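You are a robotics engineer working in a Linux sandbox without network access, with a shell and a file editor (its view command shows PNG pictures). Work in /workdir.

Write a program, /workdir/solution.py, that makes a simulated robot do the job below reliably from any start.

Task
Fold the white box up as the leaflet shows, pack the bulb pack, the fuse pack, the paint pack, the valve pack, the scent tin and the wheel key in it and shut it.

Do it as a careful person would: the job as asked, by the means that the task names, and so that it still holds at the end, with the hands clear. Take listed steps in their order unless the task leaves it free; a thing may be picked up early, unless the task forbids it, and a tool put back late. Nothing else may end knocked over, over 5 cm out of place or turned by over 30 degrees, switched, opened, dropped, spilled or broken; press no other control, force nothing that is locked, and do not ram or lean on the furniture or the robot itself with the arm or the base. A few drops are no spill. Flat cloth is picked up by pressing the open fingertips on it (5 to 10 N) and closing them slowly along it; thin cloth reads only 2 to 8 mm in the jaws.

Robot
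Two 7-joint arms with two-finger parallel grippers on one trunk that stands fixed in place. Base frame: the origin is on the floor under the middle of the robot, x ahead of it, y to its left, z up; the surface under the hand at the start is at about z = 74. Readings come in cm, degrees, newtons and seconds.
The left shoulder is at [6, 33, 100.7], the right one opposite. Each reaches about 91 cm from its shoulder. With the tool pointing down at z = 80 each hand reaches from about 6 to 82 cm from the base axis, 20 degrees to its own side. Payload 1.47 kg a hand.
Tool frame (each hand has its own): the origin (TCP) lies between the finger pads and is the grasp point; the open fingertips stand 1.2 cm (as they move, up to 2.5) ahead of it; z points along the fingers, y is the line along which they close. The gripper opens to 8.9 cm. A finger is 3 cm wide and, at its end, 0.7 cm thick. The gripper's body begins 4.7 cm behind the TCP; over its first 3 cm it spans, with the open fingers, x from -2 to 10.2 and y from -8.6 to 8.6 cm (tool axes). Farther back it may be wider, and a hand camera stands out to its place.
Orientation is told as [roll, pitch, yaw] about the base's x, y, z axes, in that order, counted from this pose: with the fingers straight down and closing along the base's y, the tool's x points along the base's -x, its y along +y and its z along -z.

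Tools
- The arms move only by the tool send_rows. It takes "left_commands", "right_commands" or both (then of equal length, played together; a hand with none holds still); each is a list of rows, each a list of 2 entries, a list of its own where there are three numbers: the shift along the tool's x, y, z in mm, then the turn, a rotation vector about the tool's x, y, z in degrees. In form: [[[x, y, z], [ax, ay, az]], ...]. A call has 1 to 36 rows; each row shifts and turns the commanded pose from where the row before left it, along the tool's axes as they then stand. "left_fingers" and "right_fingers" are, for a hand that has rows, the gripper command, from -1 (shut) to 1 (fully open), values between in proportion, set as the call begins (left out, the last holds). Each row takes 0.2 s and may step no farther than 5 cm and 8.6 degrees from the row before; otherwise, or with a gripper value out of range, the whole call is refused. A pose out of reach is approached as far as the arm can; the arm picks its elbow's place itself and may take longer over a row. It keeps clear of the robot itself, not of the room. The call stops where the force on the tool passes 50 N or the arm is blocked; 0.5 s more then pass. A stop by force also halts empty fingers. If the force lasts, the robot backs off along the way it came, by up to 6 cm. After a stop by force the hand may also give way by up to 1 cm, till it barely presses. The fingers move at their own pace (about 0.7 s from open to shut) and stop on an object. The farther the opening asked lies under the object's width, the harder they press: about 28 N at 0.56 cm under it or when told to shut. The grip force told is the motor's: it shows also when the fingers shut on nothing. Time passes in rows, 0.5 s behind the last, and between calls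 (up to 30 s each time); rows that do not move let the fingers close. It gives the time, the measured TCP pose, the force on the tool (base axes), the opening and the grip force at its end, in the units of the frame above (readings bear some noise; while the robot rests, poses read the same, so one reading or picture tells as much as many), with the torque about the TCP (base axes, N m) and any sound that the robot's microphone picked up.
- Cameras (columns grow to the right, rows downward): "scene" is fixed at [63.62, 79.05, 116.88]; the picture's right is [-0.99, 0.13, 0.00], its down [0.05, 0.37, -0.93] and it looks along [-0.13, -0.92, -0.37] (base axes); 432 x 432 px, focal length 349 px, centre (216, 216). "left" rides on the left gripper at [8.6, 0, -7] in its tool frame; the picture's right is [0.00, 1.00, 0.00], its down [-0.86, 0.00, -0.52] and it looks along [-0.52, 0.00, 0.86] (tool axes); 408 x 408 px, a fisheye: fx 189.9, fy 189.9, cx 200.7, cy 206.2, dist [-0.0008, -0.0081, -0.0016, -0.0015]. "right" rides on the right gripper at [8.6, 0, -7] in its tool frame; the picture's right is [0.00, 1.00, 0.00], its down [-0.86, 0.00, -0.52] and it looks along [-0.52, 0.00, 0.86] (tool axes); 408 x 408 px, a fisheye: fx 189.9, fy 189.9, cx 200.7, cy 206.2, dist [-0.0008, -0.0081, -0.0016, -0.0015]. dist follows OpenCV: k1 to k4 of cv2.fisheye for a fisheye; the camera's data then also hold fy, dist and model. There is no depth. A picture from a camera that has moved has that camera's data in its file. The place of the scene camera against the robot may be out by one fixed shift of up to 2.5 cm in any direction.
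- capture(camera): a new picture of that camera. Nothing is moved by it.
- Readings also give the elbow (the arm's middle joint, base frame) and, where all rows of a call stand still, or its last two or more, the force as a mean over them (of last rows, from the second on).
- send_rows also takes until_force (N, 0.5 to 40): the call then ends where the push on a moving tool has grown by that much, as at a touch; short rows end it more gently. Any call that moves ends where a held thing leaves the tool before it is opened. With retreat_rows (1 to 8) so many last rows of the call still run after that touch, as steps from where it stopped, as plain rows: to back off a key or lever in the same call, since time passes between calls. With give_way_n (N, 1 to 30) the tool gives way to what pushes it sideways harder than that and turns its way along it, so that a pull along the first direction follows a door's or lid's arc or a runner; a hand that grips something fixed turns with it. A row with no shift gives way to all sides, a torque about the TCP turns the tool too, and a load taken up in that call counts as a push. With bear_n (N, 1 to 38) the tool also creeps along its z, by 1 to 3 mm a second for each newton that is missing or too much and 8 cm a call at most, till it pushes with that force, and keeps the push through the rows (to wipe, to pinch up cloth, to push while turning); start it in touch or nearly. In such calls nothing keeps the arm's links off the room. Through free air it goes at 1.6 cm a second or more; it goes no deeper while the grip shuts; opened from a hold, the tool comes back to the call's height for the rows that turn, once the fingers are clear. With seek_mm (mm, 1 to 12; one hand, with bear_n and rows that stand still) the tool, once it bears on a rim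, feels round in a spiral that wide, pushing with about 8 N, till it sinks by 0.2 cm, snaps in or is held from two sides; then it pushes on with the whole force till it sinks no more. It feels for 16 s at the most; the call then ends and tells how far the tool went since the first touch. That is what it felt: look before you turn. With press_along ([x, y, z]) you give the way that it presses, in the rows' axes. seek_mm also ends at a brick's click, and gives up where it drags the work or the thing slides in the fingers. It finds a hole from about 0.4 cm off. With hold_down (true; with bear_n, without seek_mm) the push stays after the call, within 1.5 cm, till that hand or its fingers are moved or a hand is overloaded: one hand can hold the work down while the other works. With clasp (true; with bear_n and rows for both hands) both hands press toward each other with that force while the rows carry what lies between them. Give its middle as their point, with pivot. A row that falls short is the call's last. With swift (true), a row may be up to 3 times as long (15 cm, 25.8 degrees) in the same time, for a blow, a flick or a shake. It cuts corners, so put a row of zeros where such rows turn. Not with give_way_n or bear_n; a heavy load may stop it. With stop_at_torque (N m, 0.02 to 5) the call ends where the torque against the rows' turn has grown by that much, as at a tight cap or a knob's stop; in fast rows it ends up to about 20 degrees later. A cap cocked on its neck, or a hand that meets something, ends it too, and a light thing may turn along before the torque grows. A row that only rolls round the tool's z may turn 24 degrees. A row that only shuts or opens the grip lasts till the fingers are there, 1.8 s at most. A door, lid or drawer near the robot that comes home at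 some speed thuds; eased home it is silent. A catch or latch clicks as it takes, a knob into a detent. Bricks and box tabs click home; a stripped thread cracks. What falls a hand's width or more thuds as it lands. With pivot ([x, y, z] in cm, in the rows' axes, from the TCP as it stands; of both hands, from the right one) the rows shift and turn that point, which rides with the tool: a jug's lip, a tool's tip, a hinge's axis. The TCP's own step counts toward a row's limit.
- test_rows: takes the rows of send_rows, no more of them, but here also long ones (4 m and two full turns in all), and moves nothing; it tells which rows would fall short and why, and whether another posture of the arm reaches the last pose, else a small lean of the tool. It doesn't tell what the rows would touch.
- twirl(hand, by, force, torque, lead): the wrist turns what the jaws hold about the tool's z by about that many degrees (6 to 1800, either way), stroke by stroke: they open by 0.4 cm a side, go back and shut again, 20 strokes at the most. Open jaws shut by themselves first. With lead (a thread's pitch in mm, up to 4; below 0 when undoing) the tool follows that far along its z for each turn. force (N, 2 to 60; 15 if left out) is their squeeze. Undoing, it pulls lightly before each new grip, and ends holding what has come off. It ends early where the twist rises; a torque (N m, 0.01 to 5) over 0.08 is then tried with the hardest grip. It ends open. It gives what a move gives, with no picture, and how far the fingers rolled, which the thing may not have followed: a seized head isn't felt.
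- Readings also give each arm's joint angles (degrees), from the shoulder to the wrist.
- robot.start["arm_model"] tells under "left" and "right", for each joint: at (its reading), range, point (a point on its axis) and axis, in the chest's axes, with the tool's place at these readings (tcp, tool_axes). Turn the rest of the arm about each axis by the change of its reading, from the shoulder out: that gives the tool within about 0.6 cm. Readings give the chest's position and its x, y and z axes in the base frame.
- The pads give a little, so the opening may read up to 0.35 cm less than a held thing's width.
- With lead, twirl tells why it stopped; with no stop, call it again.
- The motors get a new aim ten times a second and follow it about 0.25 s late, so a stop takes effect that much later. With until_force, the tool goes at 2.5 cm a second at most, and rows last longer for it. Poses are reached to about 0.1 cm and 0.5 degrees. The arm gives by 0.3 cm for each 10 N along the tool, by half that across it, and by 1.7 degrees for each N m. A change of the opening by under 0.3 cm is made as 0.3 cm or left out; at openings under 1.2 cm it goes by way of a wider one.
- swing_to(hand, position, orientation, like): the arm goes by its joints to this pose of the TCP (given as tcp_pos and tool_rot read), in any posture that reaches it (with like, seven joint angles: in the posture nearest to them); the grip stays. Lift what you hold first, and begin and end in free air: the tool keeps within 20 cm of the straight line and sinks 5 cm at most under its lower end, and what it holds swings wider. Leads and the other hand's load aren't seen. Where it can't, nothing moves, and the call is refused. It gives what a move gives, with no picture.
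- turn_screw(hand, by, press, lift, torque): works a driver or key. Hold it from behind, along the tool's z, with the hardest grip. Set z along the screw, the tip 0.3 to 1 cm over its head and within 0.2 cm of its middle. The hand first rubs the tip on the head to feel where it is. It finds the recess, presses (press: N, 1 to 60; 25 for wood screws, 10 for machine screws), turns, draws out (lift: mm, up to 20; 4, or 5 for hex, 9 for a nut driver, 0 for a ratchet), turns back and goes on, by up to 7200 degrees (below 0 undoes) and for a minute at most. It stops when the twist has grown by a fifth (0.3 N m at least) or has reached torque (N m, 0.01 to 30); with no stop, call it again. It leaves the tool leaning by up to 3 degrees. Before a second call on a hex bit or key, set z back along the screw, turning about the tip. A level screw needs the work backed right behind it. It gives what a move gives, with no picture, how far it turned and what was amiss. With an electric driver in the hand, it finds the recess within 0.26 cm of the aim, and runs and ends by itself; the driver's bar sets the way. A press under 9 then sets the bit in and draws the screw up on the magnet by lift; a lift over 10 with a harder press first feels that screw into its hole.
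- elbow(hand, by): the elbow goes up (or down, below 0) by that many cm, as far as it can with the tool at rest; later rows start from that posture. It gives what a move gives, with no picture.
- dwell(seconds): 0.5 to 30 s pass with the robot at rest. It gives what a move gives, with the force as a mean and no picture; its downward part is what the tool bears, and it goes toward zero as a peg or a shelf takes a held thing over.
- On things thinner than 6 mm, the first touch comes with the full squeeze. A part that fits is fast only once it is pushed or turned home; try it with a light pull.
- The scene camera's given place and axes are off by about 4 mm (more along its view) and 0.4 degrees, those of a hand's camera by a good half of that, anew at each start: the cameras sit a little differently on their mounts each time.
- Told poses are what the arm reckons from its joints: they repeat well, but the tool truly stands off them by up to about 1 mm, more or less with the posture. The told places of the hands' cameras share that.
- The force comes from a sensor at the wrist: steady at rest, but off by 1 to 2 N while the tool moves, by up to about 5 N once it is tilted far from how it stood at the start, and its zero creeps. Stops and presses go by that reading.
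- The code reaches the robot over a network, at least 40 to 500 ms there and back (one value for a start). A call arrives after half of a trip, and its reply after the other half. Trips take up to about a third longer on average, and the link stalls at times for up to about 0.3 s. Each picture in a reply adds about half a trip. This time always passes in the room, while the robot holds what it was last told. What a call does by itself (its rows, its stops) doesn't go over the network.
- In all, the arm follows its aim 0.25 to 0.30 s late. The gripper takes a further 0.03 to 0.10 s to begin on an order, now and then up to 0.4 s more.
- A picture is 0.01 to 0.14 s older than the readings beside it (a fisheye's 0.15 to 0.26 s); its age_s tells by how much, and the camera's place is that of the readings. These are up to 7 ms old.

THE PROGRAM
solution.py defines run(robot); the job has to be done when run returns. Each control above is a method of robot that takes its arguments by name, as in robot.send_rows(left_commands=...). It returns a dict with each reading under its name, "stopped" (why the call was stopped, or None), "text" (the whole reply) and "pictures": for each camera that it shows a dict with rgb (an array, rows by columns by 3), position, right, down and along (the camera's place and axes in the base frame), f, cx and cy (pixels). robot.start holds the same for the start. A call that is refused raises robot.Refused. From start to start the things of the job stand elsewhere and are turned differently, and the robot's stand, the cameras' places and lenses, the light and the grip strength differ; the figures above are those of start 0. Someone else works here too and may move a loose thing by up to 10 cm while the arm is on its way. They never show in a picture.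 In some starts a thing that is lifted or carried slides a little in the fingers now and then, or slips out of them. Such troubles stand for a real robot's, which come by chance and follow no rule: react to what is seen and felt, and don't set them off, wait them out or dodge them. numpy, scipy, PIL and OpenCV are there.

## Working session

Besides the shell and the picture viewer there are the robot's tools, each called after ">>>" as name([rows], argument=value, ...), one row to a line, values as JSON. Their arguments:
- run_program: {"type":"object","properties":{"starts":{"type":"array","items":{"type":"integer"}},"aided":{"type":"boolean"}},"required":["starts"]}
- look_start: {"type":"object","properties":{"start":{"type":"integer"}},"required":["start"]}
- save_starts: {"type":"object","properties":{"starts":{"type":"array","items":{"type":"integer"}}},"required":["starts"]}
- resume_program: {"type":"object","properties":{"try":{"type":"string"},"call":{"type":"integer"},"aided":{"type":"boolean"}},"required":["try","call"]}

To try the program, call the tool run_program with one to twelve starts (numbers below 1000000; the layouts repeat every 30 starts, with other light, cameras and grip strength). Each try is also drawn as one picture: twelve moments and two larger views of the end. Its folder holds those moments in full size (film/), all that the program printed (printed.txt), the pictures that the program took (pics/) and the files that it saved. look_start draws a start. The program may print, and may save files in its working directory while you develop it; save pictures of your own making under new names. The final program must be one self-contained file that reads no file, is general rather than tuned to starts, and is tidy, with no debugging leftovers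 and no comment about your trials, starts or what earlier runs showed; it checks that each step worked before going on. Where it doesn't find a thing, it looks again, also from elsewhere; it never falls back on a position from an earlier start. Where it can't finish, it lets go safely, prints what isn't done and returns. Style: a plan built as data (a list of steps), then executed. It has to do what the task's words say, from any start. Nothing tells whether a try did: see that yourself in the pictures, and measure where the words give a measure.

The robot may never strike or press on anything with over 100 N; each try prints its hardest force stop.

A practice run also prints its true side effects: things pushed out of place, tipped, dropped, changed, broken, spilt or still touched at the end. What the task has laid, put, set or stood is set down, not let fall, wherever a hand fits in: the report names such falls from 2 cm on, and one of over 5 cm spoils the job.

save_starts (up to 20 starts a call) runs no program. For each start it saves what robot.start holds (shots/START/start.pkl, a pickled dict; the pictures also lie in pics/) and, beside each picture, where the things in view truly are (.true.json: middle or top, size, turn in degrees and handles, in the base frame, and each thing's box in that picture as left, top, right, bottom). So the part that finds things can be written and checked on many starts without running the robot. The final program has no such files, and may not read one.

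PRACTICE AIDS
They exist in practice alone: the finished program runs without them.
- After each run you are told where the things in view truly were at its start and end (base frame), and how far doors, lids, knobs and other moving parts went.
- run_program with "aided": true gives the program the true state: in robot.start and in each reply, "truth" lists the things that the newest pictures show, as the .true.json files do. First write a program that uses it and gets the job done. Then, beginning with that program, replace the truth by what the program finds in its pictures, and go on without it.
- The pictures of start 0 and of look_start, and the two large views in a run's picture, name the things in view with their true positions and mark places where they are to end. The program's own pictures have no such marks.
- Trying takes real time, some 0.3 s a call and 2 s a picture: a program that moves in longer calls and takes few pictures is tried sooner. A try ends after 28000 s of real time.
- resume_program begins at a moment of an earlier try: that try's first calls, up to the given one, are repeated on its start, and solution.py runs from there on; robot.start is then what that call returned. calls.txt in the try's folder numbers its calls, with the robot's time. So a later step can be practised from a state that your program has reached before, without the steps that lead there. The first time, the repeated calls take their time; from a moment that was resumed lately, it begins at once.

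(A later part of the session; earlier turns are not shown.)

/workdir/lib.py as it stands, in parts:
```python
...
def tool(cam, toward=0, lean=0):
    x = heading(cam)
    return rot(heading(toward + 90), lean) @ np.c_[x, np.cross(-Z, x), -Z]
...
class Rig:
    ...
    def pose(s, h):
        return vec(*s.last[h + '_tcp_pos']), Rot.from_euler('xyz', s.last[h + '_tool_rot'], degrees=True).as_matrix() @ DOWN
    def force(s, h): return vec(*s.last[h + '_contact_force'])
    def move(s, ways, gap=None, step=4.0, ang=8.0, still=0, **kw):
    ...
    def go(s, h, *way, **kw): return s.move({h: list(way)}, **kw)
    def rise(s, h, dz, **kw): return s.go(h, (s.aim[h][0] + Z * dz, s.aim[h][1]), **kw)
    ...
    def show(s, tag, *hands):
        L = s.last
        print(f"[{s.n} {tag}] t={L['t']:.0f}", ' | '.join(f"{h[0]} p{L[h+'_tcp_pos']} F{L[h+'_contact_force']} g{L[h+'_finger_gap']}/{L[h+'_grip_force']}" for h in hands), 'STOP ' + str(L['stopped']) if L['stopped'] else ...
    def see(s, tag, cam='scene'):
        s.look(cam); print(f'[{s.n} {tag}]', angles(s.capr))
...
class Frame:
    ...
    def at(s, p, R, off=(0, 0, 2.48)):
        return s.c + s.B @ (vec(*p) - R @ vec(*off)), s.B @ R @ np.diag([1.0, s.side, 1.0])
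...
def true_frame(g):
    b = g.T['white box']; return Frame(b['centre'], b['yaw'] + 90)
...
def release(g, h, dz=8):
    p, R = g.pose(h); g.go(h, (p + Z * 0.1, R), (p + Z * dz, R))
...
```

```bash
cd /workdir && ls && cat lib.py
```

```text
camlib.py
dev.py
e1.py
e2.py
e3.py
e4.py
e5.py
e6.py
f1.py
f2.py
f3.py
f4.py
f5.py
f6.py
lib.py
mont.py
pics
runs
shots
solution.py
start0
steps.py
t.py
tmp
import numpy as np, cv2, pickle
from scipy.spatial.transform import Rotation as Rot
np.set_printoptions(precision=2, suppress=True, linewidth=200)
X, Y, Z = np.eye(3)
DOWN = np.diag([-1.0, 1.0, -1.0])
SHOULDER = {'left': np.array([6.0, 33.0, 100.7]), 'right': np.array([6.0, -33.0, 100.7])}
SIGN = {'left': 1, 'right': -1}
def vec(*a): return np.array(a, float)
def unit(a): return np.asarray(a, float) / np.linalg.norm(a)
def rot(axis, deg): return Rot.from_rotvec(unit(axis) * np.radians(deg)).as_matrix()
def heading(deg): return vec(np.cos(np.radians(deg)), np.sin(np.radians(deg)), 0)
def bearing(v): return np.degrees(np.arctan2(v[1], v[0]))
def turn(Ra, Rb): return np.degrees(Rot.from_matrix(Ra.T @ Rb).as_rotvec())
def ahead(gap): return np.sqrt(30.25 - (gap / 2 - 0.895) ** 2) - 2.95
def tool(cam, toward=0, lean=0):
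    x = heading(cam)
    return rot(heading(toward + 90), lean) @ np.c_[x, np.cross(-Z, x), -Z]
def split(hand, p, R):
    up = -R[:, 2]; axis = np.cross(Z, up); n = np.linalg.norm(axis)
    swing = axis / n * np.arctan2(n, up[2]) if n > 1e-9 else np.zeros(3)
    cam = bearing(Rot.from_rotvec(-swing).apply(R[:, 0]))
    back = bearing(p - 20 * R[:, 2] - SHOULDER[hand]) + 180
    return swing, back + SIGN[hand] * ((SIGN[hand] * (cam - back)) % 360)
def between(hand, a, b, step, ang):
    (sa, ta), (sb, tb) = split(hand, *a), split(hand, *b)
    if np.linalg.norm(turn(a[1], b[1])) < 20: tb = ta + (tb - ta + 180) % 360 - 180
    n = max(np.linalg.norm(b[0] - a[0]) / step, (np.degrees(np.linalg.norm(sb - sa)) + abs(tb - ta)) / ang)
    return n, lambda t: (a[0] + (b[0] - a[0]) * t, Rot.from_rotvec(sa + (sb - sa) * t).as_matrix() @ tool(ta + (tb - ta) * t))
def tail(r):
    L = r['text'].split('\n'); i = [k for k, l in enumerate(L) if l.startswith('chest axes')]
    return ' / '.join(L[i[0] + 1:]) if i else ''
class Rig:
    def __init__(s, robot):
        s.r = robot; s.last = robot.start; s.log = []; s.n = 0
        s.aim = {h: s.pose(h) for h in SIGN}; s.gap = {h: None for h in SIGN}; s.T = {}
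        s.T.update(truth(robot.start))
    def pose(s, h):
        return vec(*s.last[h + '_tcp_pos']), Rot.from_euler('xyz', s.last[h + '_tool_rot'], degrees=True).as_matrix() @ DOWN
    def force(s, h): return vec(*s.last[h + '_contact_force'])
    def move(s, ways, gap=None, step=4.0, ang=8.0, still=0, **kw):
        cur = {h: s.aim[h] for h in ways}; seq = {h: [] for h in ways}
        for i in range(max(len(w) for w in ways.values())):
            legs = {h: between(h, cur[h], w[min(i, len(w) - 1)] if w else cur[h], step, ang) for h, w in ways.items()}
            k = max(1, int(np.ceil(max(n for n, _ in legs.values()) - 1e-6)))
            for h, (_, f) in legs.items():
                seq[h] += [f(j / k) for j in range(1, k + 1)]; cur[h] = seq[h][-1]
        for h in ways: seq[h] = (seq[h] or [cur[h]]) + [cur[h]] * still
        N = len(next(iter(seq.values())))
        for a in range(0, N, 36):
            args = dict(kw)
            for h in ways:
                p, R = s.aim[h]; rows = []
                for q, Q in seq[h][a:a + 36]:
                    rows.append([(R.T @ (q - p) * 10).tolist(), turn(R, Q).tolist()]); p, R = q, Q
                args[h + '_commands'] = rows
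                if gap is not None: args[h + '_fingers'] = float(np.clip(gap / 4.44 - 1, -1, 1))
                s.aim[h] = (p, R)
            s.last = s.r.send_rows(**args); s.n += 1
            msg = ' / '.join(l for l in s.last['text'].split('\n') if not l.startswith(('t:', 'left_', 'right_', 'chest', 'stops so far', 'left joints allow', 'right joints allow')))
            s.log.append(({h: s.aim[h] for h in SIGN}, {k: v for k, v in s.last.items() if k not in ('pictures', 'text', 'truth')}, kw, msg))
            if msg and not ('until_force' in kw and 'as much as was asked' in msg and '/' not in msg): print('   !!', s.n, msg[:300])
            if 'out of reach' in msg or (s.last['stopped'] and 'until_force' not in kw and 'left the tool' not in msg):
                s.show('fail', *ways); raise RuntimeError('short')
            if s.last['stopped'] or any(k in kw for k in ('bear_n', 'give_way_n')):
                for h in ways: s.aim[h] = s.pose(h)
                if s.last['stopped']: break
        return s.last
    def go(s, h, *way, **kw): return s.move({h: list(way)}, **kw)
    def rise(s, h, dz, **kw): return s.go(h, (s.aim[h][0] + Z * dz, s.aim[h][1]), **kw)
    def look(s, cam):
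        r = s.r.capture(camera=cam); s.n += 1; s.capr = r; s.T.update(truth(r))
        return r['pictures'][cam]
    def show(s, tag, *hands):
        L = s.last
        print(f"[{s.n} {tag}] t={L['t']:.0f}", ' | '.join(f"{h[0]} p{L[h+'_tcp_pos']} F{L[h+'_contact_force']} g{L[h+'_finger_gap']}/{L[h+'_grip_force']}" for h in hands), 'STOP ' + str(L['stopped']) if L['stopped'] else '')
    def see(s, tag, cam='scene'):
        s.look(cam); print(f'[{s.n} {tag}]', angles(s.capr))
    def bear(s, h, N, rounds=3):
        for _ in range(rounds):
            e = s.force(h) - Z * N
            if np.linalg.norm(e) < 0.15 * N + 1: break
            p, R = s.aim[h]; r = unit((p - SHOULDER[h]) * vec(1, 1, 0))
            d = e * vec(0.035, 0.035, 0.05) + 0.02 * (r * e[2] + Z * (r @ e))
            s.go(h, (p + d, R), step=0.5)
    def dump(s): pickle.dump(s.log, open('log.pkl', 'wb'))
class Frame:
    """a: away from the robot, v: toward the lid"""
    def __init__(s, centre, lid):
        v = heading(lid); s.side = 1 if v[1] > 0 else -1
        s.c = vec(centre[0], centre[1], 74.0); s.B = np.c_[s.side * np.cross(v, Z), v, Z]
        s.L, s.F = ('left', 'right')[::s.side]
    def at(s, p, R, off=(0, 0, 2.48)):
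        return s.c + s.B @ (vec(*p) - R @ vec(*off)), s.B @ R @ np.diag([1.0, s.side, 1.0])
    def loc(s, pose, off=(0, 0, 2.48)):
        return s.B.T @ (pose[0] + pose[1] @ (vec(*off) * vec(1, s.side, 1)) - s.c)
SHORT={'inner wall':'IW','wall top':'WT','front wall':'FW','left front ear':'LFE','left back ear':'LBE','left lid wing':'LW','right front ear':'RFE','right back ear':'RBE','right lid wing':'RW','left side':'LS','right side':'RS','lid flap':'FL','lid':'LID','back wall':'BW'}
def truth(r): return {t['name']: t for t in r.get('truth', [])}
def angles(r):
    T = truth(r); b = T.get('white box')
    return (f"box{b['centre']} y{b['yaw']} t{b['tilt']} " if b else '') + ' '.join(f"{v}={T['white box '+k]['now']:.0f}" for k, v in SHORT.items() if 'white box ' + k in T)
def true_frame(g):
    b = g.T['white box']; return Frame(b['centre'], b['yaw'] + 90)
def lowest(R):
    return (1.48 * np.clip(-R[2, 0] * 20, -1, 1), 0.52 * np.clip(-R[2, 1] * 20, -1, 1), 2.48)
def press(g, b, h, a, v, R, N, z=0.3, above=7):
    off = lowest(R)
    g.go(h, b.at((a, v, z + above), R, off), b.at((a, v, z + 0.4), R, off), gap=0)
    g.go(h, b.at((a, v, z - 0.05), R, off), step=0.3)
    g.bear(h, N, 4)
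def release(g, h, dz=8):
    p, R = g.pose(h); g.go(h, (p + Z * 0.1, R), (p + Z * dz, R))
def park(g, b, h):
    g.go(h, (vec(45, 32 * SIGN[h], 98), tool(180)))
def drag(g, b, goal, N=10):
    spots = {b.F: (0, -6), b.L: (0, 21)}; R = tool(180)
    for h, (a, v) in spots.items(): g.go(h, b.at((a, v, 15), R), gap=0)
    for h, (a, v) in spots.items(): press(g, b, h, a, v, R, N)
    g.show('drag', b.F, b.L)
    pre = {h: g.aim[h][0] - g.pose(h)[0] for h in spots}
    g.move({h: [(goal.at((a, v, 0.3), R)[0] + pre[h], goal.at((a, v, 0.3), R)[1])] for h, (a, v) in spots.items()}, step=1.0, ang=2.5, still=2)
    g.show('dragged', b.F, b.L)
    g.move({h: [(g.pose(h)[0] + Z * 0.1, g.pose(h)[1]), (g.pose(h)[0] + Z * 10, g.pose(h)[1])] for h in spots})
def arc(H, o, w, L, s, par, t0, t1, by=6):
    e = lambda t: o * np.cos(np.radians(t)) + w * np.sin(np.radians(t))
    n = max(1, int(np.ceil(abs(t1 - t0) / by)))
    return [H + L * e(t) + 0.15 * e(t - 90) - s * e(max(t, par)) for t in np.linspace(t0, t1, n + 1)]
```

```bash
cd /workdir && cat steps.py && cat f4.py && cat f6.py && cat camlib.py mont.py
```

```text
FLAT = (-1.48, 0, 2.48); FORE = (1.48, 0, 2.48)
def align(g, edge, y):
    b = true_frame(g); goal = Frame((edge + 6.7, y), 90 * b.side)
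    for k in range(3):
        if np.linalg.norm(b.c - goal.c) < 0.5 and abs(turn(b.B, goal.B)[2]) < 1.5: break
        la, lb = bearing(b.B[:, 1]), bearing(goal.B[:, 1])
        drag(g, b, Frame(goal.c + 0.2 * (goal.c - b.c), lb + 0.3 * (lb - la))); g.see('dragged', b.F); b = true_frame(g)
    return b
def tip_up(g, b, clamp, lifter, hinge, width, v, vl, reach):
    g.go(lifter, b.at((-reach - 3, vl, 14), tool(0)))
    press(g, b, clamp, hinge + width - 1.7, v, tool(0), 18)
    R = tool(0, 180, 30); H = vec(hinge, vl, 0.15); L = hinge + reach
    P = lambda t: b.at(H + L * vec(-np.cos(np.radians(t)), 0, np.sin(np.radians(t))) - 2.5 * vec(-0.5, 0, 0.866), R, FORE)
    g.go(lifter, b.at((-reach - 2, vl, 3), R, FORE), b.at((-reach - 1, vl, -2.6), R, FORE), P(-1))
    g.go(lifter, *[P(t) for t in np.linspace(2, 47, 12)], step=2.0, still=20); g.show('tipped', clamp, lifter)
    g.go(lifter, *[P(t) for t in np.linspace(43, -1, 11)], b.at((-reach - 2, vl, -2.6), R, FORE), b.at((-reach - 3, vl, 10), R, FORE), step=3.0)
    p, Q = g.pose(clamp); g.go(clamp, (p + Z * 0.1, Q), (p + Z * 1.6, Q), step=0.3); g.rise(clamp, 8)
def crease(g, b, h, R, H, o, L, s, par, t0, top, limit, wait, squeeze=0.0):
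    F0 = g.force(h); FLAT = (-1.48 * o[0], 0, 2.48)
    way = []
    for t in np.arange(t0, 125.1, (125 - t0) / 20):
        way.append(arc(H, o, Z, L, s(t), par, t, t)[0] - o * squeeze * np.clip((70 - t) / 40, 0, 1))
    g.go(h, *[b.at(p, R, FLAT) for p in way])
    t = 125
    while True:
        d = b.loc(g.pose(h), FLAT) - H; got = np.degrees(np.arctan2(d[2], d @ o)) + 2.5; F = np.linalg.norm(g.force(h) - F0)
        if got >= top - 2 or F > limit or t > top + 15: break
        t += min(8, top - got + 1); g.go(h, b.at(arc(H, o, Z, L, s(t), par, t, t)[0], R, FLAT))
    print('   crease', g.n, 'aim %.0f got %.0f F %.1f' % (t, got, F))
    g.last = g.r.dwell(seconds=wait); g.n += 1
    g.go(h, *[b.at(p, R, FLAT) for p in arc(H, o, Z, L, s(90), par, t, 60, by=12)[1:]], b.at(H + o * 4 + Z * 11, R, FLAT))
def far_side(g, b):
    press(g, b, b.L, -1, 1, tool(60, 120, 20), 25)
    h = b.F; R = tool(0, -90, 10); H = vec(10.16, 0, 0.15)
    g.go(h, b.at((16, 0, 8), R, FLAT), b.at((16, 0, 0.4), R, FLAT), b.at((14.3, 0, 0.4), R, FLAT))
    crease(g, b, h, R, H, X, 4.8, lambda t: 1.3, 90, 19, 140, 10, 20, 0.45)
    g.see('far side', h); release(g, b.L, 12)
def near_side(g, b):
    h = b.L; R = tool(0, 180, 30); H = vec(-10.16, 2, 0.15)
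    g.go(h, b.at((-17, 2, 10), R, FORE))
    press(g, b, b.F, 2, -1, tool(0, -70, 20), 25)
    g.go(h, b.at((-17, 2, 4), R, FORE), b.at((-15, 2, -2.0), R, FORE))
    crease(g, b, h, R, H, -X, 4.8, lambda t: np.interp(t, (20, 50), (2.0, 1.3)), 60, -5, 140, 10, 20)
    g.see('near side', h)
def ear(g, b, h, sa, sv, top=145, wait=5):
    R = tool(0, 90 * sv, 12); H = vec(sa * 10.45, sv * 7.83, 2.0)
    def P(t, z=0):
        e = sv * Y * np.cos(np.radians(t)) - sa * X * np.sin(np.radians(t)); n = sa * X * np.cos(np.radians(t)) + sv * Y * np.sin(np.radians(t))
        c = H + Z * z + 3.6 * e + n * (0.15 + 1.48 * abs(n[0]) + 0.7 * abs(n[1]))
        c[0] -= sa * 0.6 * np.clip(t / 40, 0, 1) * np.clip((130 - t) / 40, 0, 1)
        return b.at(c, R)
    g.go(h, P(-40, 7), P(-40), gap=0)
    g.go(h, *[P(t) for t in np.linspace(-30, top, 18)], still=int(wait * 5)); 
    g.go(h, *[P(t) for t in np.linspace(top - 15, 0.4 * top, 6)], P(0.4 * top, 8)); g.see('ear free', h)
def run(robot):
    g = Rig(robot)
    try: main(g)
    except RuntimeError as e: print('ERR', e); g.see('err')
    finally: g.dump()

BACK = (0, -0.52, 2.48)
def corner_lift(g, b, v, L, top, a_end, wait, s=1.6):
    h = b.F; R = tool(0, -90, 35)
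    g.go(h, b.at((-9.4, v - L - 3, 8), R, BACK), b.at((-9.4, v - L - 1.6, -1.8), R, BACK), gap=0)
    P = lambda t: b.at(arc(vec(np.interp(t, (36, 75), (-9.4, a_end)), v, 0.15), -Y, Z, L, np.interp(t, (20, 55), (s, 1.2)), 55, t, t)[0], R, BACK)
    g.go(h, *[P(t) for t in np.linspace(-6, top, 24)], step=1.5, still=2); g.show('lifted', h, b.L); g.see('lifted', b.L)
    g.last = g.r.dwell(seconds=wait); g.n += 1
    back = b.at((a_end, v - L - 3, 8), R, BACK)
    g.go(h, *[b.at(p, R, BACK) for p in arc(vec(a_end, v, 0.15), -Y, Z, L, 1.2, 55, top, 0.4 * top, by=12)[1:]], back); g.see('free', b.L)
def precrease(g, b):
    R = tool(0, 90, 45)
    g.go(b.F, b.at((-9.4, -22, 12), tool(0, -90, 35)))
    press(g, b, b.L, 1.0, -10.3, R, 30); g.show('hold', b.L)
    corner_lift(g, b, -13.1, 5.05, 135, -6, 10)
    release(g, b.L, 10)
def raise_front(g, b):
    press(g, b, b.L, -1, 2, tool(-20, 90, 35), 30)
    corner_lift(g, b, -8.16, 4.95, 88, -1, 5)
def roll(g, b):
    h = b.F
    P = lambda v, z, lean, gap: b.at((0, v, z), tool(0, -90, lean), (0, gap / 2, ahead(gap)))
    g.go(h, P(-16, 3.7, 45, 3.7), gap=3.7)
    for v, z, lean, gap in ((-8.45, 3.7, 45, 3.7), (-8.45, 3.7, 30, 3.7), (-8.45, 3.7, 22, 3.7), (-8.45, 3.6, 14, 3.7), (-8.45, 3.3, 5, 3.7), (-8.45, 2.8, 0, 3.5), (-8.4, 2.2, 0, 2.9), (-8.35, 1.6, 0, 2.0)):
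        g.go(h, P(v, z, lean, gap), gap=gap, step=1.0, ang=4)
        g.show('roll', h); g.see('', b.L)
        if g.force(h)[2] > 22: raise RuntimeError('jam')
    g.go(h, b.at((0, -7.83, 1.0), tool(0)), gap=0.5, still=4); g.show('squeeze', h); g.see('', b.L)
    g.go(h, g.aim[h], gap=3, still=3); g.rise(h, 8); g.see('open', b.L); g.see('open', b.F)
def main(g):
    b = true_frame(g)
    tip_up(g, b, b.F, b.L, 10.16, 4.8, -1, 3, 14.95); g.see('tip', b.F); b = true_frame(g)
    g.go(b.F, b.at((16,-8,12),tool(0)))
    far_side(g, b); b = true_frame(g)
    near_side(g, b)
    g.go(b.L, b.at((-12,14,14),tool(0,90,12)))
    ear(g,b,b.L,-1,1); ear(g,b,b.L,1,1)
    release(g,b.F,12); g.go(b.F, b.at((0,-14,14),tool(0)))
    press(g, b, b.L, 0, 2, tool(0, 90, 20), 25)
    ear(g,b,b.F,1,-1); ear(g,b,b.F,-1,-1)
    g.go(b.F, b.at((0,-18,14),tool(0)))
    release(g,b.L,12); g.see('end'); g.see('end',b.F)
def main(g):
    b = true_frame(g)
    release(g,b.L,10)
    raise_front(g,b); roll(g,b); release(g,b.L); g.see('end')
import numpy as np, cv2, json
from PIL import Image
def load(path):
    c=json.load(open(path.replace('.png','.json')))
    c={k:(np.array(v,float) if isinstance(v,list) else v) for k,v in c.items()}
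    c['rgb']=np.array(Image.open(path).convert('RGB'))
    return c
def axes(c): return np.array([c['right'],c['down'],c['along']],float)
def project(c,P):
    q=(np.asarray(P,float)-c['position'])@axes(c).T
    if 'dist' in c:
        r=np.hypot(q[...,0],q[...,1])+1e-12; th=np.arctan2(r,q[...,2]); k=c['dist']; t2=th*th
        d=th*(1+t2*(k[0]+t2*(k[1]+t2*(k[2]+t2*k[3]))))
        return np.stack([c['cx']+c['f']*d*q[...,0]/r,c['cy']+c['fy']*d*q[...,1]/r],-1)
    return np.stack([c['cx']+c['f']*q[...,0]/q[...,2],c['cy']+c['f']*q[...,1]/q[...,2]],-1)
def rays(c,uv):
    uv=np.asarray(uv,float)
    x=(uv[...,0]-c['cx'])/c['f']; y=(uv[...,1]-c['cy'])/c.get('fy',c['f'])
    if 'dist' in c:
        d=np.hypot(x,y)+1e-12; th=d.copy(); k=c['dist']
        for _ in range(8):
            t2=th*th; th=d/(1+t2*(k[0]+t2*(k[1]+t2*(k[2]+t2*k[3]))))
        q=np.stack([np.sin(th)*x/d,np.sin(th)*y/d,np.cos(th)],-1)
    else:
        q=np.stack([x,y,np.ones_like(x)],-1); q/=np.linalg.norm(q,axis=-1,keepdims=True)
    return q@axes(c)
def onplane(c,uv,z):
    d=rays(c,uv); t=(z-c['position'][2])/d[...,2]
    return c['position']+d*t[...,None]
def warp(c,origin,ex,ey,w,h,res):
    u,v=np.meshgrid(np.arange(int(w/res))*res,np.arange(int(h/res))*res)
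    P=np.asarray(origin)+u[...,None]*np.asarray(ex)+v[...,None]*np.asarray(ey)
    uv=project(c,P).astype(np.float32)
    return cv2.remap(c['rgb'],uv[...,0],uv[...,1],cv2.INTER_CUBIC)
import sys
from PIL import Image, ImageDraw
def mont(files,out,cols=3,scale=1.5,crop=None):
    ims=[Image.open(f).convert('RGB') for f in files]
    if crop: ims=[i.crop(crop) for i in ims]
    w=int(max(i.width for i in ims)*scale); h=int(max(i.height for i in ims)*scale)
    cols=min(cols,len(ims))
    M=Image.new('RGB',(w*cols,h*((len(ims)+cols-1)//cols)))
    for k,i in enumerate(ims):
        j=i.resize((int(i.width*scale),int(i.height*scale)),Image.LANCZOS)
        ImageDraw.Draw(j).text((3,3),files[k].split('/')[-1],fill=(255,0,0))
        M.paste(j,(w*(k%cols),h*(k//cols)))
    M.save(out)
if __name__=='__main__':
    mont(sys.argv[4:],sys.argv[1],int(sys.argv[2]),float(sys.argv[3]))
```

```bash
cd /workdir && ls runs runs/024_start28 runs/024_start28/pics | head -100 && cat runs/024_start28/printed.txt
```

```text
runs:
003_start0
004_start28
005_start0
006_start7
007_start7
008_start7
009_start7
010_start7
011_start7
012_start12
013_start28
014_start28
015_start28
016_start28
017_start28
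018_start28
019_start28
020_start28
021_start28
022_start28
023_start28
024_start28

runs/024_start28:
calls.txt
film
film.png
log.pkl
pics
printed.txt
solution.py

runs/024_start28/pics:
136_left.json
136_left.png
144_left.json
144_left.png
147_left.json
147_left.png
150_left.json
150_left.png
153_left.json
153_left.png
155_left.json
155_left.png
157_left.json
157_left.png
159_left.json
159_left.png
161_left.json
161_left.png
163_left.json
163_left.png
165_left.json
165_left.png
167_left.json
167_left.png
170_left.json
170_left.png
171_right.json
171_right.png
174_scene.json
174_scene.png
[6 lifted] t=256 r p[46.53, -19.33, 79.59] F[-2.5, -4.7, -0.8] g0.0/16.6 | l p[47.52, -5.81, 76.57] F[-2.4, 2.2, 28.2] g0.0/16.2 
[7 lifted] box[47.5, -8.7, 74.1] y-1.0 t0 IW=-0 WT=60 FW=85 LFE=102 LBE=82 RFE=102 RBE=84 BW=0
[10 free] box[47.5, -8.7, 74.1] y-1.0 t0 IW=-0 WT=64 FW=45 LBE=82 RBE=84 LS=71 RS=71 BW=0
[12 roll] t=269 r p[47.62, -17.94, 80.83] F[-0.4, -4.6, 3.0] g3.8/2.3 
[13 ] box[47.5, -8.7, 74.1] y-1.0 t0 IW=0 WT=72 FW=80 LFE=103 LBE=82 RFE=103 RBE=84 BW=0
[14 roll] t=270 r p[47.61, -16.92, 80.97] F[0.3, -1.4, 5.6] g3.76/1.3 
[15 ] box[47.5, -8.7, 74.1] y-1.0 t0 IW=2 WT=76 FW=87 LFE=114 LBE=82 RFE=114 RBE=84 BW=0
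[16 roll] t=272 r p[47.63, -16.47, 80.96] F[0.4, -0.8, 5.3] g3.76/1.5 
[17 ] box[47.5, -8.7, 74.1] y-1.0 t0 IW=2 WT=81 FW=89 LFE=118 LBE=82 RFE=119 RBE=84 BW=0
[18 roll] t=273 r p[47.55, -16.09, 80.47] F[-0.2, -0.1, 2.0] g3.72/0.5 
[19 ] box[47.5, -8.7, 74.1] y-1.0 t0 IW=4 WT=96 FW=88 LBE=82 RFE=90 RBE=84 LS=90 BW=0
[20 roll] t=274 r p[47.58, -15.62, 80.14] F[-1.3, 0.1, 6.0] g3.76/0.6 
[21 ] box[47.5, -8.7, 74.1] y-1.0 t0 IW=14 WT=98 FW=88 LBE=82 RFE=90 RBE=84 LS=90 BW=0
[22 roll] t=275 r p[47.63, -15.51, 79.59] F[-2.2, 0.1, 6.5] g3.65/2.2 
[23 ] box[47.5, -8.7, 74.1] y-1.0 t0 IW=28 WT=98 FW=88 LBE=82 RFE=90 RBE=84 LS=90 BW=0
[24 roll] t=276 r p[47.68, -15.75, 79.09] F[-0.3, 0.3, 7.1] g2.93/2.1 
[25 ] box[47.6, -8.7, 74.1] y-1.0 t0 IW=41 WT=98 FW=88 LBE=82 RFE=90 RBE=84 LS=90 BW=0
[26 roll] t=278 r p[47.71, -16.1, 78.47] F[1.1, 1.2, 5.8] g2.13/3.7 
[27 ] box[47.6, -8.7, 74.1] y-1.0 t0 IW=60 WT=98 FW=89 LBE=82 RFE=90 RBE=84 LS=90 BW=0
[28 squeeze] t=280 r p[47.71, -16.13, 78.43] F[-4.2, 3.4, 21.1] g2.09/17.8 
[29 ] box[47.6, -8.7, 74.1] y-1.0 t0 IW=61 WT=98 FW=89 LBE=82 RFE=90 RBE=84 LS=90 BW=0
[32 open] box[47.6, -8.7, 74.1] y-1.0 t0 IW=32 WT=76 FW=49 LBE=82 RBE=84 LS=83 RS=83 BW=0
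[33 open] box[47.6, -8.7, 74.1] y-1.0 t0 IW=32 WT=76 FW=49 LBE=82 RBE=84 LS=83 RS=83 BW=0
[35 end] box[47.2, -8.3, 74.2] y-1.0 t0 IW=32 WT=75 FW=49 LFE=81 LBE=82 RFE=81 RBE=84 BW=-0
```

View /workdir/start0/pics/000_scene.png

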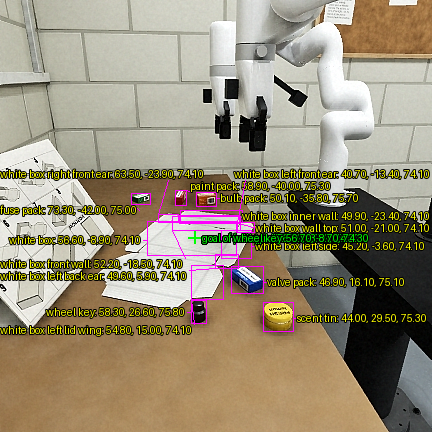

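```bash
cd /workdir && python mont.py tmp/m.png 3 1.3 runs/024_start28/pics/{155,159,163,165,167}_left.png runs/024_start28/pics/171_right.png && cat runs/024_start28/calls.txt | tail -45 | cut -c1-200
```

```text
97 217.4 s send_rows
98 218.6 s send_rows
99 220.1 s send_rows
100 221.2 s send_rows
101 222.8 s send_rows
102 228.9 s send_rows
103 229.0 s capture
104 239.7 s dwell
105 243.0 s send_rows
106 243.1 s capture
107 244.6 s send_rows
108 246.5 s send_rows
109 247.6 s send_rows
110 248.6 s send_rows
111 250.3 s send_rows
112 256.4 s send_rows
113 256.5 s capture
114 262.2 s dwell
115 264.3 s send_rows
116 264.4 s capture
117 266.3 s send_rows
118 268.6 s send_rows
119 268.7 s capture
120 270.2 s send_rows
121 270.4 s capture
122 271.5 s send_rows
123 271.6 s capture
124 272.7 s send_rows
125 272.8 s capture
126 274.1 s send_rows
127 274.3 s capture
128 275.4 s send_rows
129 275.5 s capture
130 276.4 s send_rows
131 276.6 s capture
132 278.0 s send_rows
133 278.2 s capture
134 279.9 s send_rows
135 280.0 s capture
136 282.6 s send_rows
137 283.7 s send_rows
138 283.8 s capture
139 284.0 s capture
140 285.4 s send_rows
141 285.5 s capture
```

View /workdir/tmp/m.png

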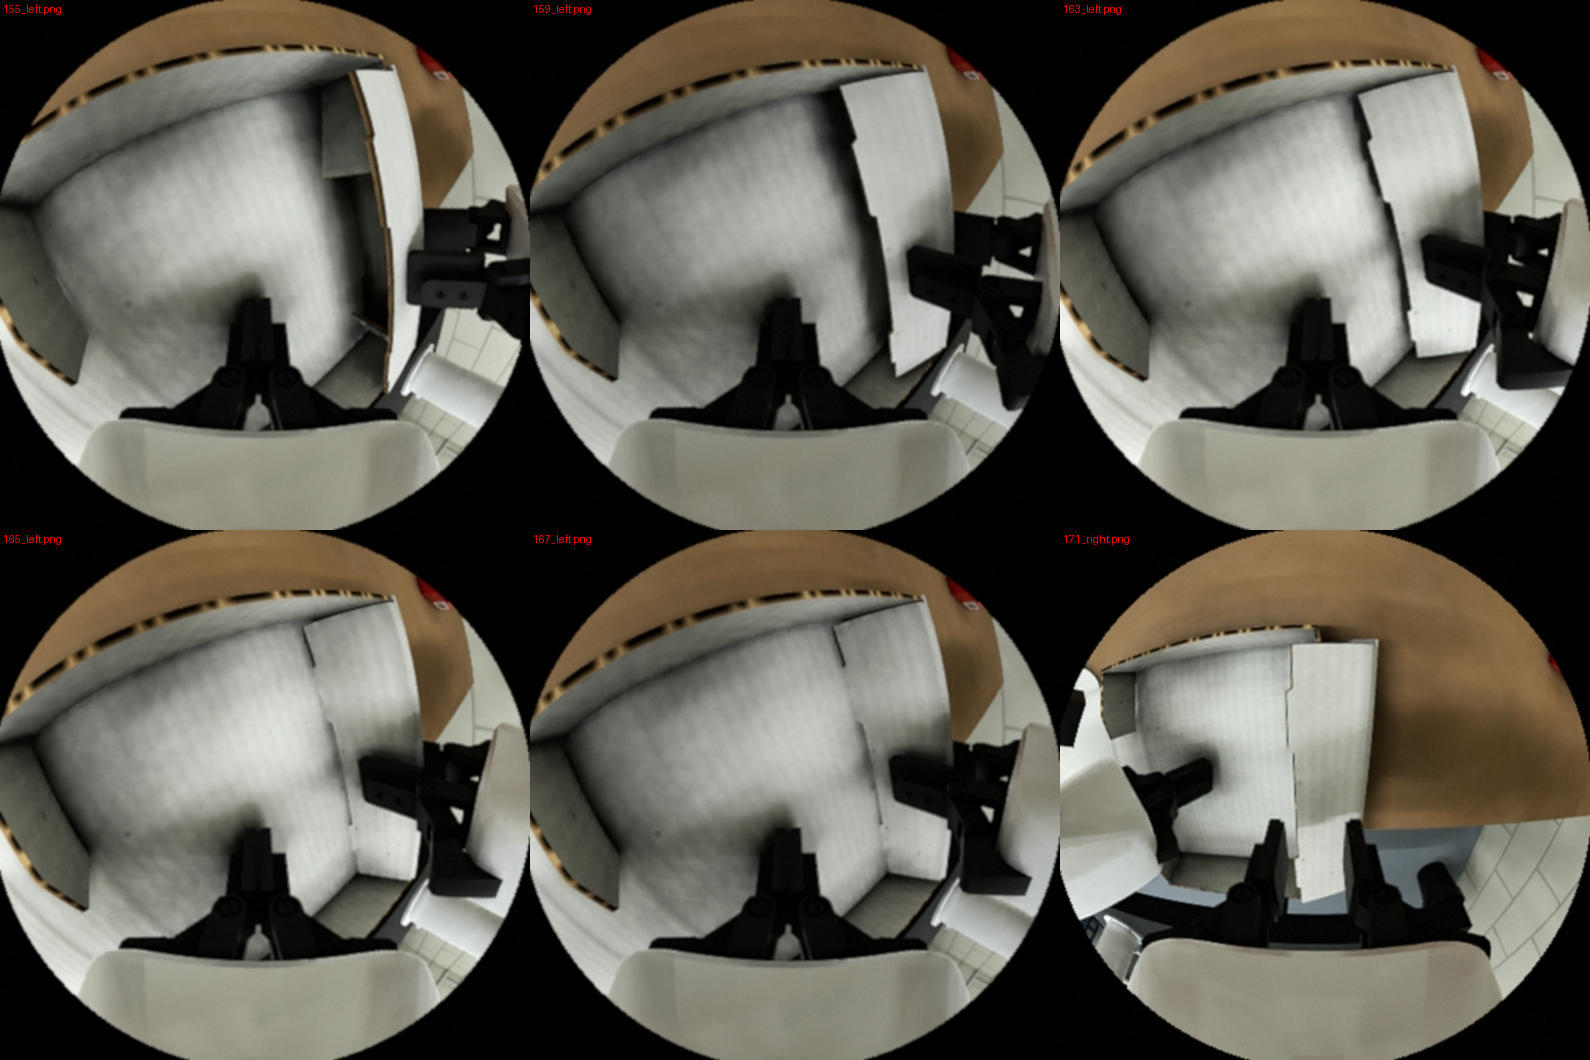

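```bash
cd /workdir && cat > f7.py <<'EOF'
def main(g):
    b = true_frame(g); h = b.F
    p, R = g.pose(h)
    g.aim[b.L] = g.pose(b.L)
    g.go(h, (p, R), gap=0, still=5); g.show('squeeze', h, b.L); g.see('', b.L)
    for k in range(4):
        g.rise(h, 0.2, still=2); g.show('rise', h, b.L); g.see('', b.L)
    for k in range(3):
        p, R = g.aim[h]
        g.go(h, (p - b.B[:, 1] * 0.3, R), still=2); g.show('out', h, b.L); g.see('', b.L)
EOF
cat lib.py steps.py f7.py > solution.py
```

```text
(no output)
```

>>> resume_program(try="024_start28", call=133, aided=true)

```text
start 28: the program ran to its end; ended at 291 s after 16 calls; force stops 0; side effects: ws kit is still touched; ws kit front is still touched; ws kit inner is still touched; picture: runs/025_start28/film.png
truly, at the start (base frame, cm): white box middle [57.4, -12.4, 74.1], turned 5.0 degrees; bulb pack middle [68.1, -48.5, 75.7], turned -125.0 degrees; white box inside top [57.4, -12.2, 74.3], turned 5.0 degrees; fuse pack middle [79.0, -26.8, 75.0], turned -150.0 degrees; paint pack middle [61.0, -44.0, 75.3], turned 77.0 degrees; valve pack middle [66.8, 36.3, 75.1], turned 30.0 degrees; scent tin middle [54.1, 28.3, 75.3], turned -149.0 degrees; wheel key middle [69.3, 25.7, 75.8], turned 4.0 degrees; white box left front ear middle [45.8, -24.2, 74.1], turned to -0.0 degrees (shut 90.0, open 0.0); white box front wall middle [58.3, -23.0, 74.1], turned to -0.0 degrees (shut 90.0, open 0.0); white box left side middle [44.8, -13.5, 74.1], turned to 0.0 degrees (shut 90.0, open 0.0); white box wall top middle [58.5, -25.7, 74.1], turned to -0.0 degrees (shut 90.0, open 0.0); white box inner wall middle [58.8, -28.4, 74.1], turned to -0.0 degrees (shut 90.0, open 0.0);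 white box left lid wing middle [44.0, 7.4, 74.1], turned to 0.0 degrees (shut 90.0, open 0.0); white box lid flap middle [54.7, 17.7, 74.1], turned to 0.0 degrees (shut 90.0, open 0.0); white box lid middle [55.5, 8.1, 74.1], turned to 0.0 degrees (shut 90.0, open 0.0)
truly, at the end (base frame, cm): white box middle [47.4, -9.2, 74.1], turned -1.0 degrees; bulb pack middle [68.1, -48.5, 75.7], turned -125.0 degrees; white box inside top [47.4, -9.0, 74.3], turned -1.0 degrees; fuse pack middle [79.0, -26.8, 75.0], turned -150.0 degrees; paint pack middle [61.0, -44.0, 75.3], turned 77.0 degrees; valve pack middle [66.8, 36.3, 75.1], turned 30.0 degrees; scent tin middle [54.1, 28.3, 75.3], turned -149.0 degrees; wheel key middle [69.3, 25.7, 75.8], turned 4.0 degrees; white box wall top middle [47.2, -17.1, 78.9], turned to 95.9 degrees (shut 90.0, open 0.0); white box inner wall middle [47.2, -15.9, 76.7], turned to 63.4 degrees (shut 90.0, open 0.0); white box front wall middle [47.2, -17.4, 76.6], turned to 88.7 degrees (shut 90.0, open 0.0); white box right front ear middle [54.4, -17.2, 76.5], turned to 89.5 degrees (shut 90.0, open 0.0); white box back wall middle [47.7, 1.4, 74.1], turned to 0.0 degrees (shut 90.0, open 0.0); white box right back ear middle [55.0, -1.2, 76.5], turned to 83.8 degrees (shut 90.0, open 0.0); white box left back ear middle [40.1, -0.8, 76.5], turned to 81.8 degrees (shut 90.0, open 0.0); white box left side middle [37.3, -8.9, 76.6], turned to 90.3 degrees (shut 90.0, open 0.0)
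truly, parts that move: white box left front ear turns from 90 (shut) to 0 (open) degrees: -0 at the start, -0 to 118.4 on the way, 89.5 at the end; white box front wall turns from 90 (shut) to 0 (open) degrees: -0 at the start, -0 to 89 on the way, 88.7 at the end; white box left side turns from 90 (shut) to 0 (open) degrees: 0 at the start, 0 to 90.3 on the way, 90.3 at the end; white box wall top turns from 90 (shut) to 0 (open) degrees: -0 at the start, -0 to 98.1 on the way, 95.9 at the end; white box inner wall turns from 90 (shut) to 0 (open) degrees: -0 at the start, -0.4 to 63.4 on the way, 63.4 at the end; white box left lid wing turns from 90 (shut) to 0 (open) degrees: 0 at the start, 0 to 0 on the way, 0 at the end; white box lid flap turns from 90 (shut) to 0 (open) degrees: 0 at the start, 0 to 0 on the way, 0 at the end; white box lid turns from 90 (shut) to 0 (open) degrees: 0 at the start, 0 to 0 on the way, 0 at the end
[1 squeeze] t=280 r p[47.69, -16.13, 78.46] F[1.3, 0.9, 5.2] g2.09/17.7 | l p[47.57, -5.82, 76.57] F[-2.3, 1.5, 27.9] g0.0/16.8 
[2 ] box[47.6, -8.7, 74.1] y-1.0 t0 IW=62 WT=97 FW=89 LFE=90 LBE=82 RFE=90 RBE=84 BW=0
[3 rise] t=282 r p[47.69, -16.13, 78.46] F[1.6, 1.9, 1.2] g2.05/18.4 | l p[47.57, -5.82, 76.57] F[-2.6, 1.2, 28.1] g0.0/16.9 
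[4 ] box[47.6, -8.7, 74.1] y-1.0 t0 IW=62 WT=97 FW=89 LFE=90 LBE=82 RFE=90 RBE=84 BW=0
[5 rise] t=283 r p[47.69, -16.15, 78.46] F[3.7, 3.3, 0.0] g2.05/17.6 | l p[47.57, -5.83, 76.57] F[-2.6, 1.4, 28.4] g0.0/16.6 
[6 ] box[47.6, -8.7, 74.1] y-1.0 t0 IW=62 WT=97 FW=89 LFE=90 LBE=82 RFE=90 RBE=84 BW=0
[7 rise] t=285 r p[47.59, -16.22, 78.47] F[4.3, 2.5, -1.5] g2.05/18.0 | l p[47.53, -5.87, 76.57] F[-2.8, 1.0, 28.6] g0.0/16.0 
[8 ] box[47.5, -8.8, 74.1] y-1.0 t0 IW=62 WT=97 FW=89 LFE=90 LBE=82 RFE=90 RBE=84 BW=0
[9 rise] t=286 r p[47.49, -16.26, 78.51] F[3.8, 2.9, -4.5] g2.05/17.3 | l p[47.47, -5.93, 76.59] F[-3.3, 0.6, 28.3] g0.0/15.5 
[10 ] box[47.4, -8.8, 74.2] y-1.0 t0 IW=63 WT=96 FW=89 LFE=90 LBE=82 RFE=90 RBE=84 BW=0
[11 out] t=288 r p[47.43, -16.35, 78.52] F[3.0, 6.7, -3.7] g2.05/17.1 | l p[47.45, -5.97, 76.58] F[-3.2, 0.0, 28.2] g0.0/16.1 
[12 ] box[47.4, -8.9, 74.1] y-1.0 t0 IW=63 WT=96 FW=89 LFE=90 LBE=82 RFE=90 RBE=84 BW=0
[13 out] t=289 r p[47.43, -16.46, 78.62] F[2.4, 8.3, -3.1] g2.01/17.2 | l p[47.43, -6.05, 76.57] F[-2.5, -1.5, 27.5] g0.0/16.4 
[14 ] box[47.4, -9.0, 74.1] y-1.0 t0 IW=63 WT=96 FW=89 LFE=90 LBE=82 RFE=90 RBE=84 BW=0
[15 out] t=291 r p[47.38, -16.64, 78.71] F[2.2, 10.4, -1.2] g1.98/15.8 | l p[47.45, -6.18, 76.58] F[-1.9, -3.5, 26.7] g0.0/16.5 
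[16 ] box[47.4, -9.2, 74.1] y-1.0 t0 IW=63 WT=96 FW=89 LFE=90 LBE=82 RFE=90 RBE=84 BW=0
```

```bash
cd /workdir && cat > f7.py <<'EOF'
def main(g):
    b = true_frame(g); h = b.F
    p, R = g.pose(h)
    g.aim[b.L] = g.pose(b.L)
    g.go(h, (p, R), gap=0, still=3); g.show('squeeze', h, b.L)
    release(g, b.L, 2)
    R = tool(0, 90, 55)
    g.go(b.L, b.at((-3.2, -2, 1.6), R), b.at((-3.2, -5, 1.2), R)); g.show('at', h, b.L); g.see('', b.L)
    for v in np.arange(-5.8, -10.3, -0.5):
        p, Q = g.aim[h]
        g.move({b.L: [b.at((-3.2, v, 1.2), R)], h: [(p + b.B[:, 1] * 0.25 * (v < -6.5), Q)]}, still=1); g.show('push', h, b.L); g.see('', 'scene' if v < -9.5 else b.L)
        if abs(g.force(b.L)[1]) > 42 or g.last[h + '_finger_gap'] < 1.0: break
    g.go(b.L, b.at((-3.2, -4, 1.5), R)); 
    g.go(h, g.pose(h), gap=3, still=3); g.rise(h, 8); g.see('open', b.L); g.see('open', b.F)
EOF
cat lib.py steps.py f7.py > solution.py
```

```text
(no output)
```

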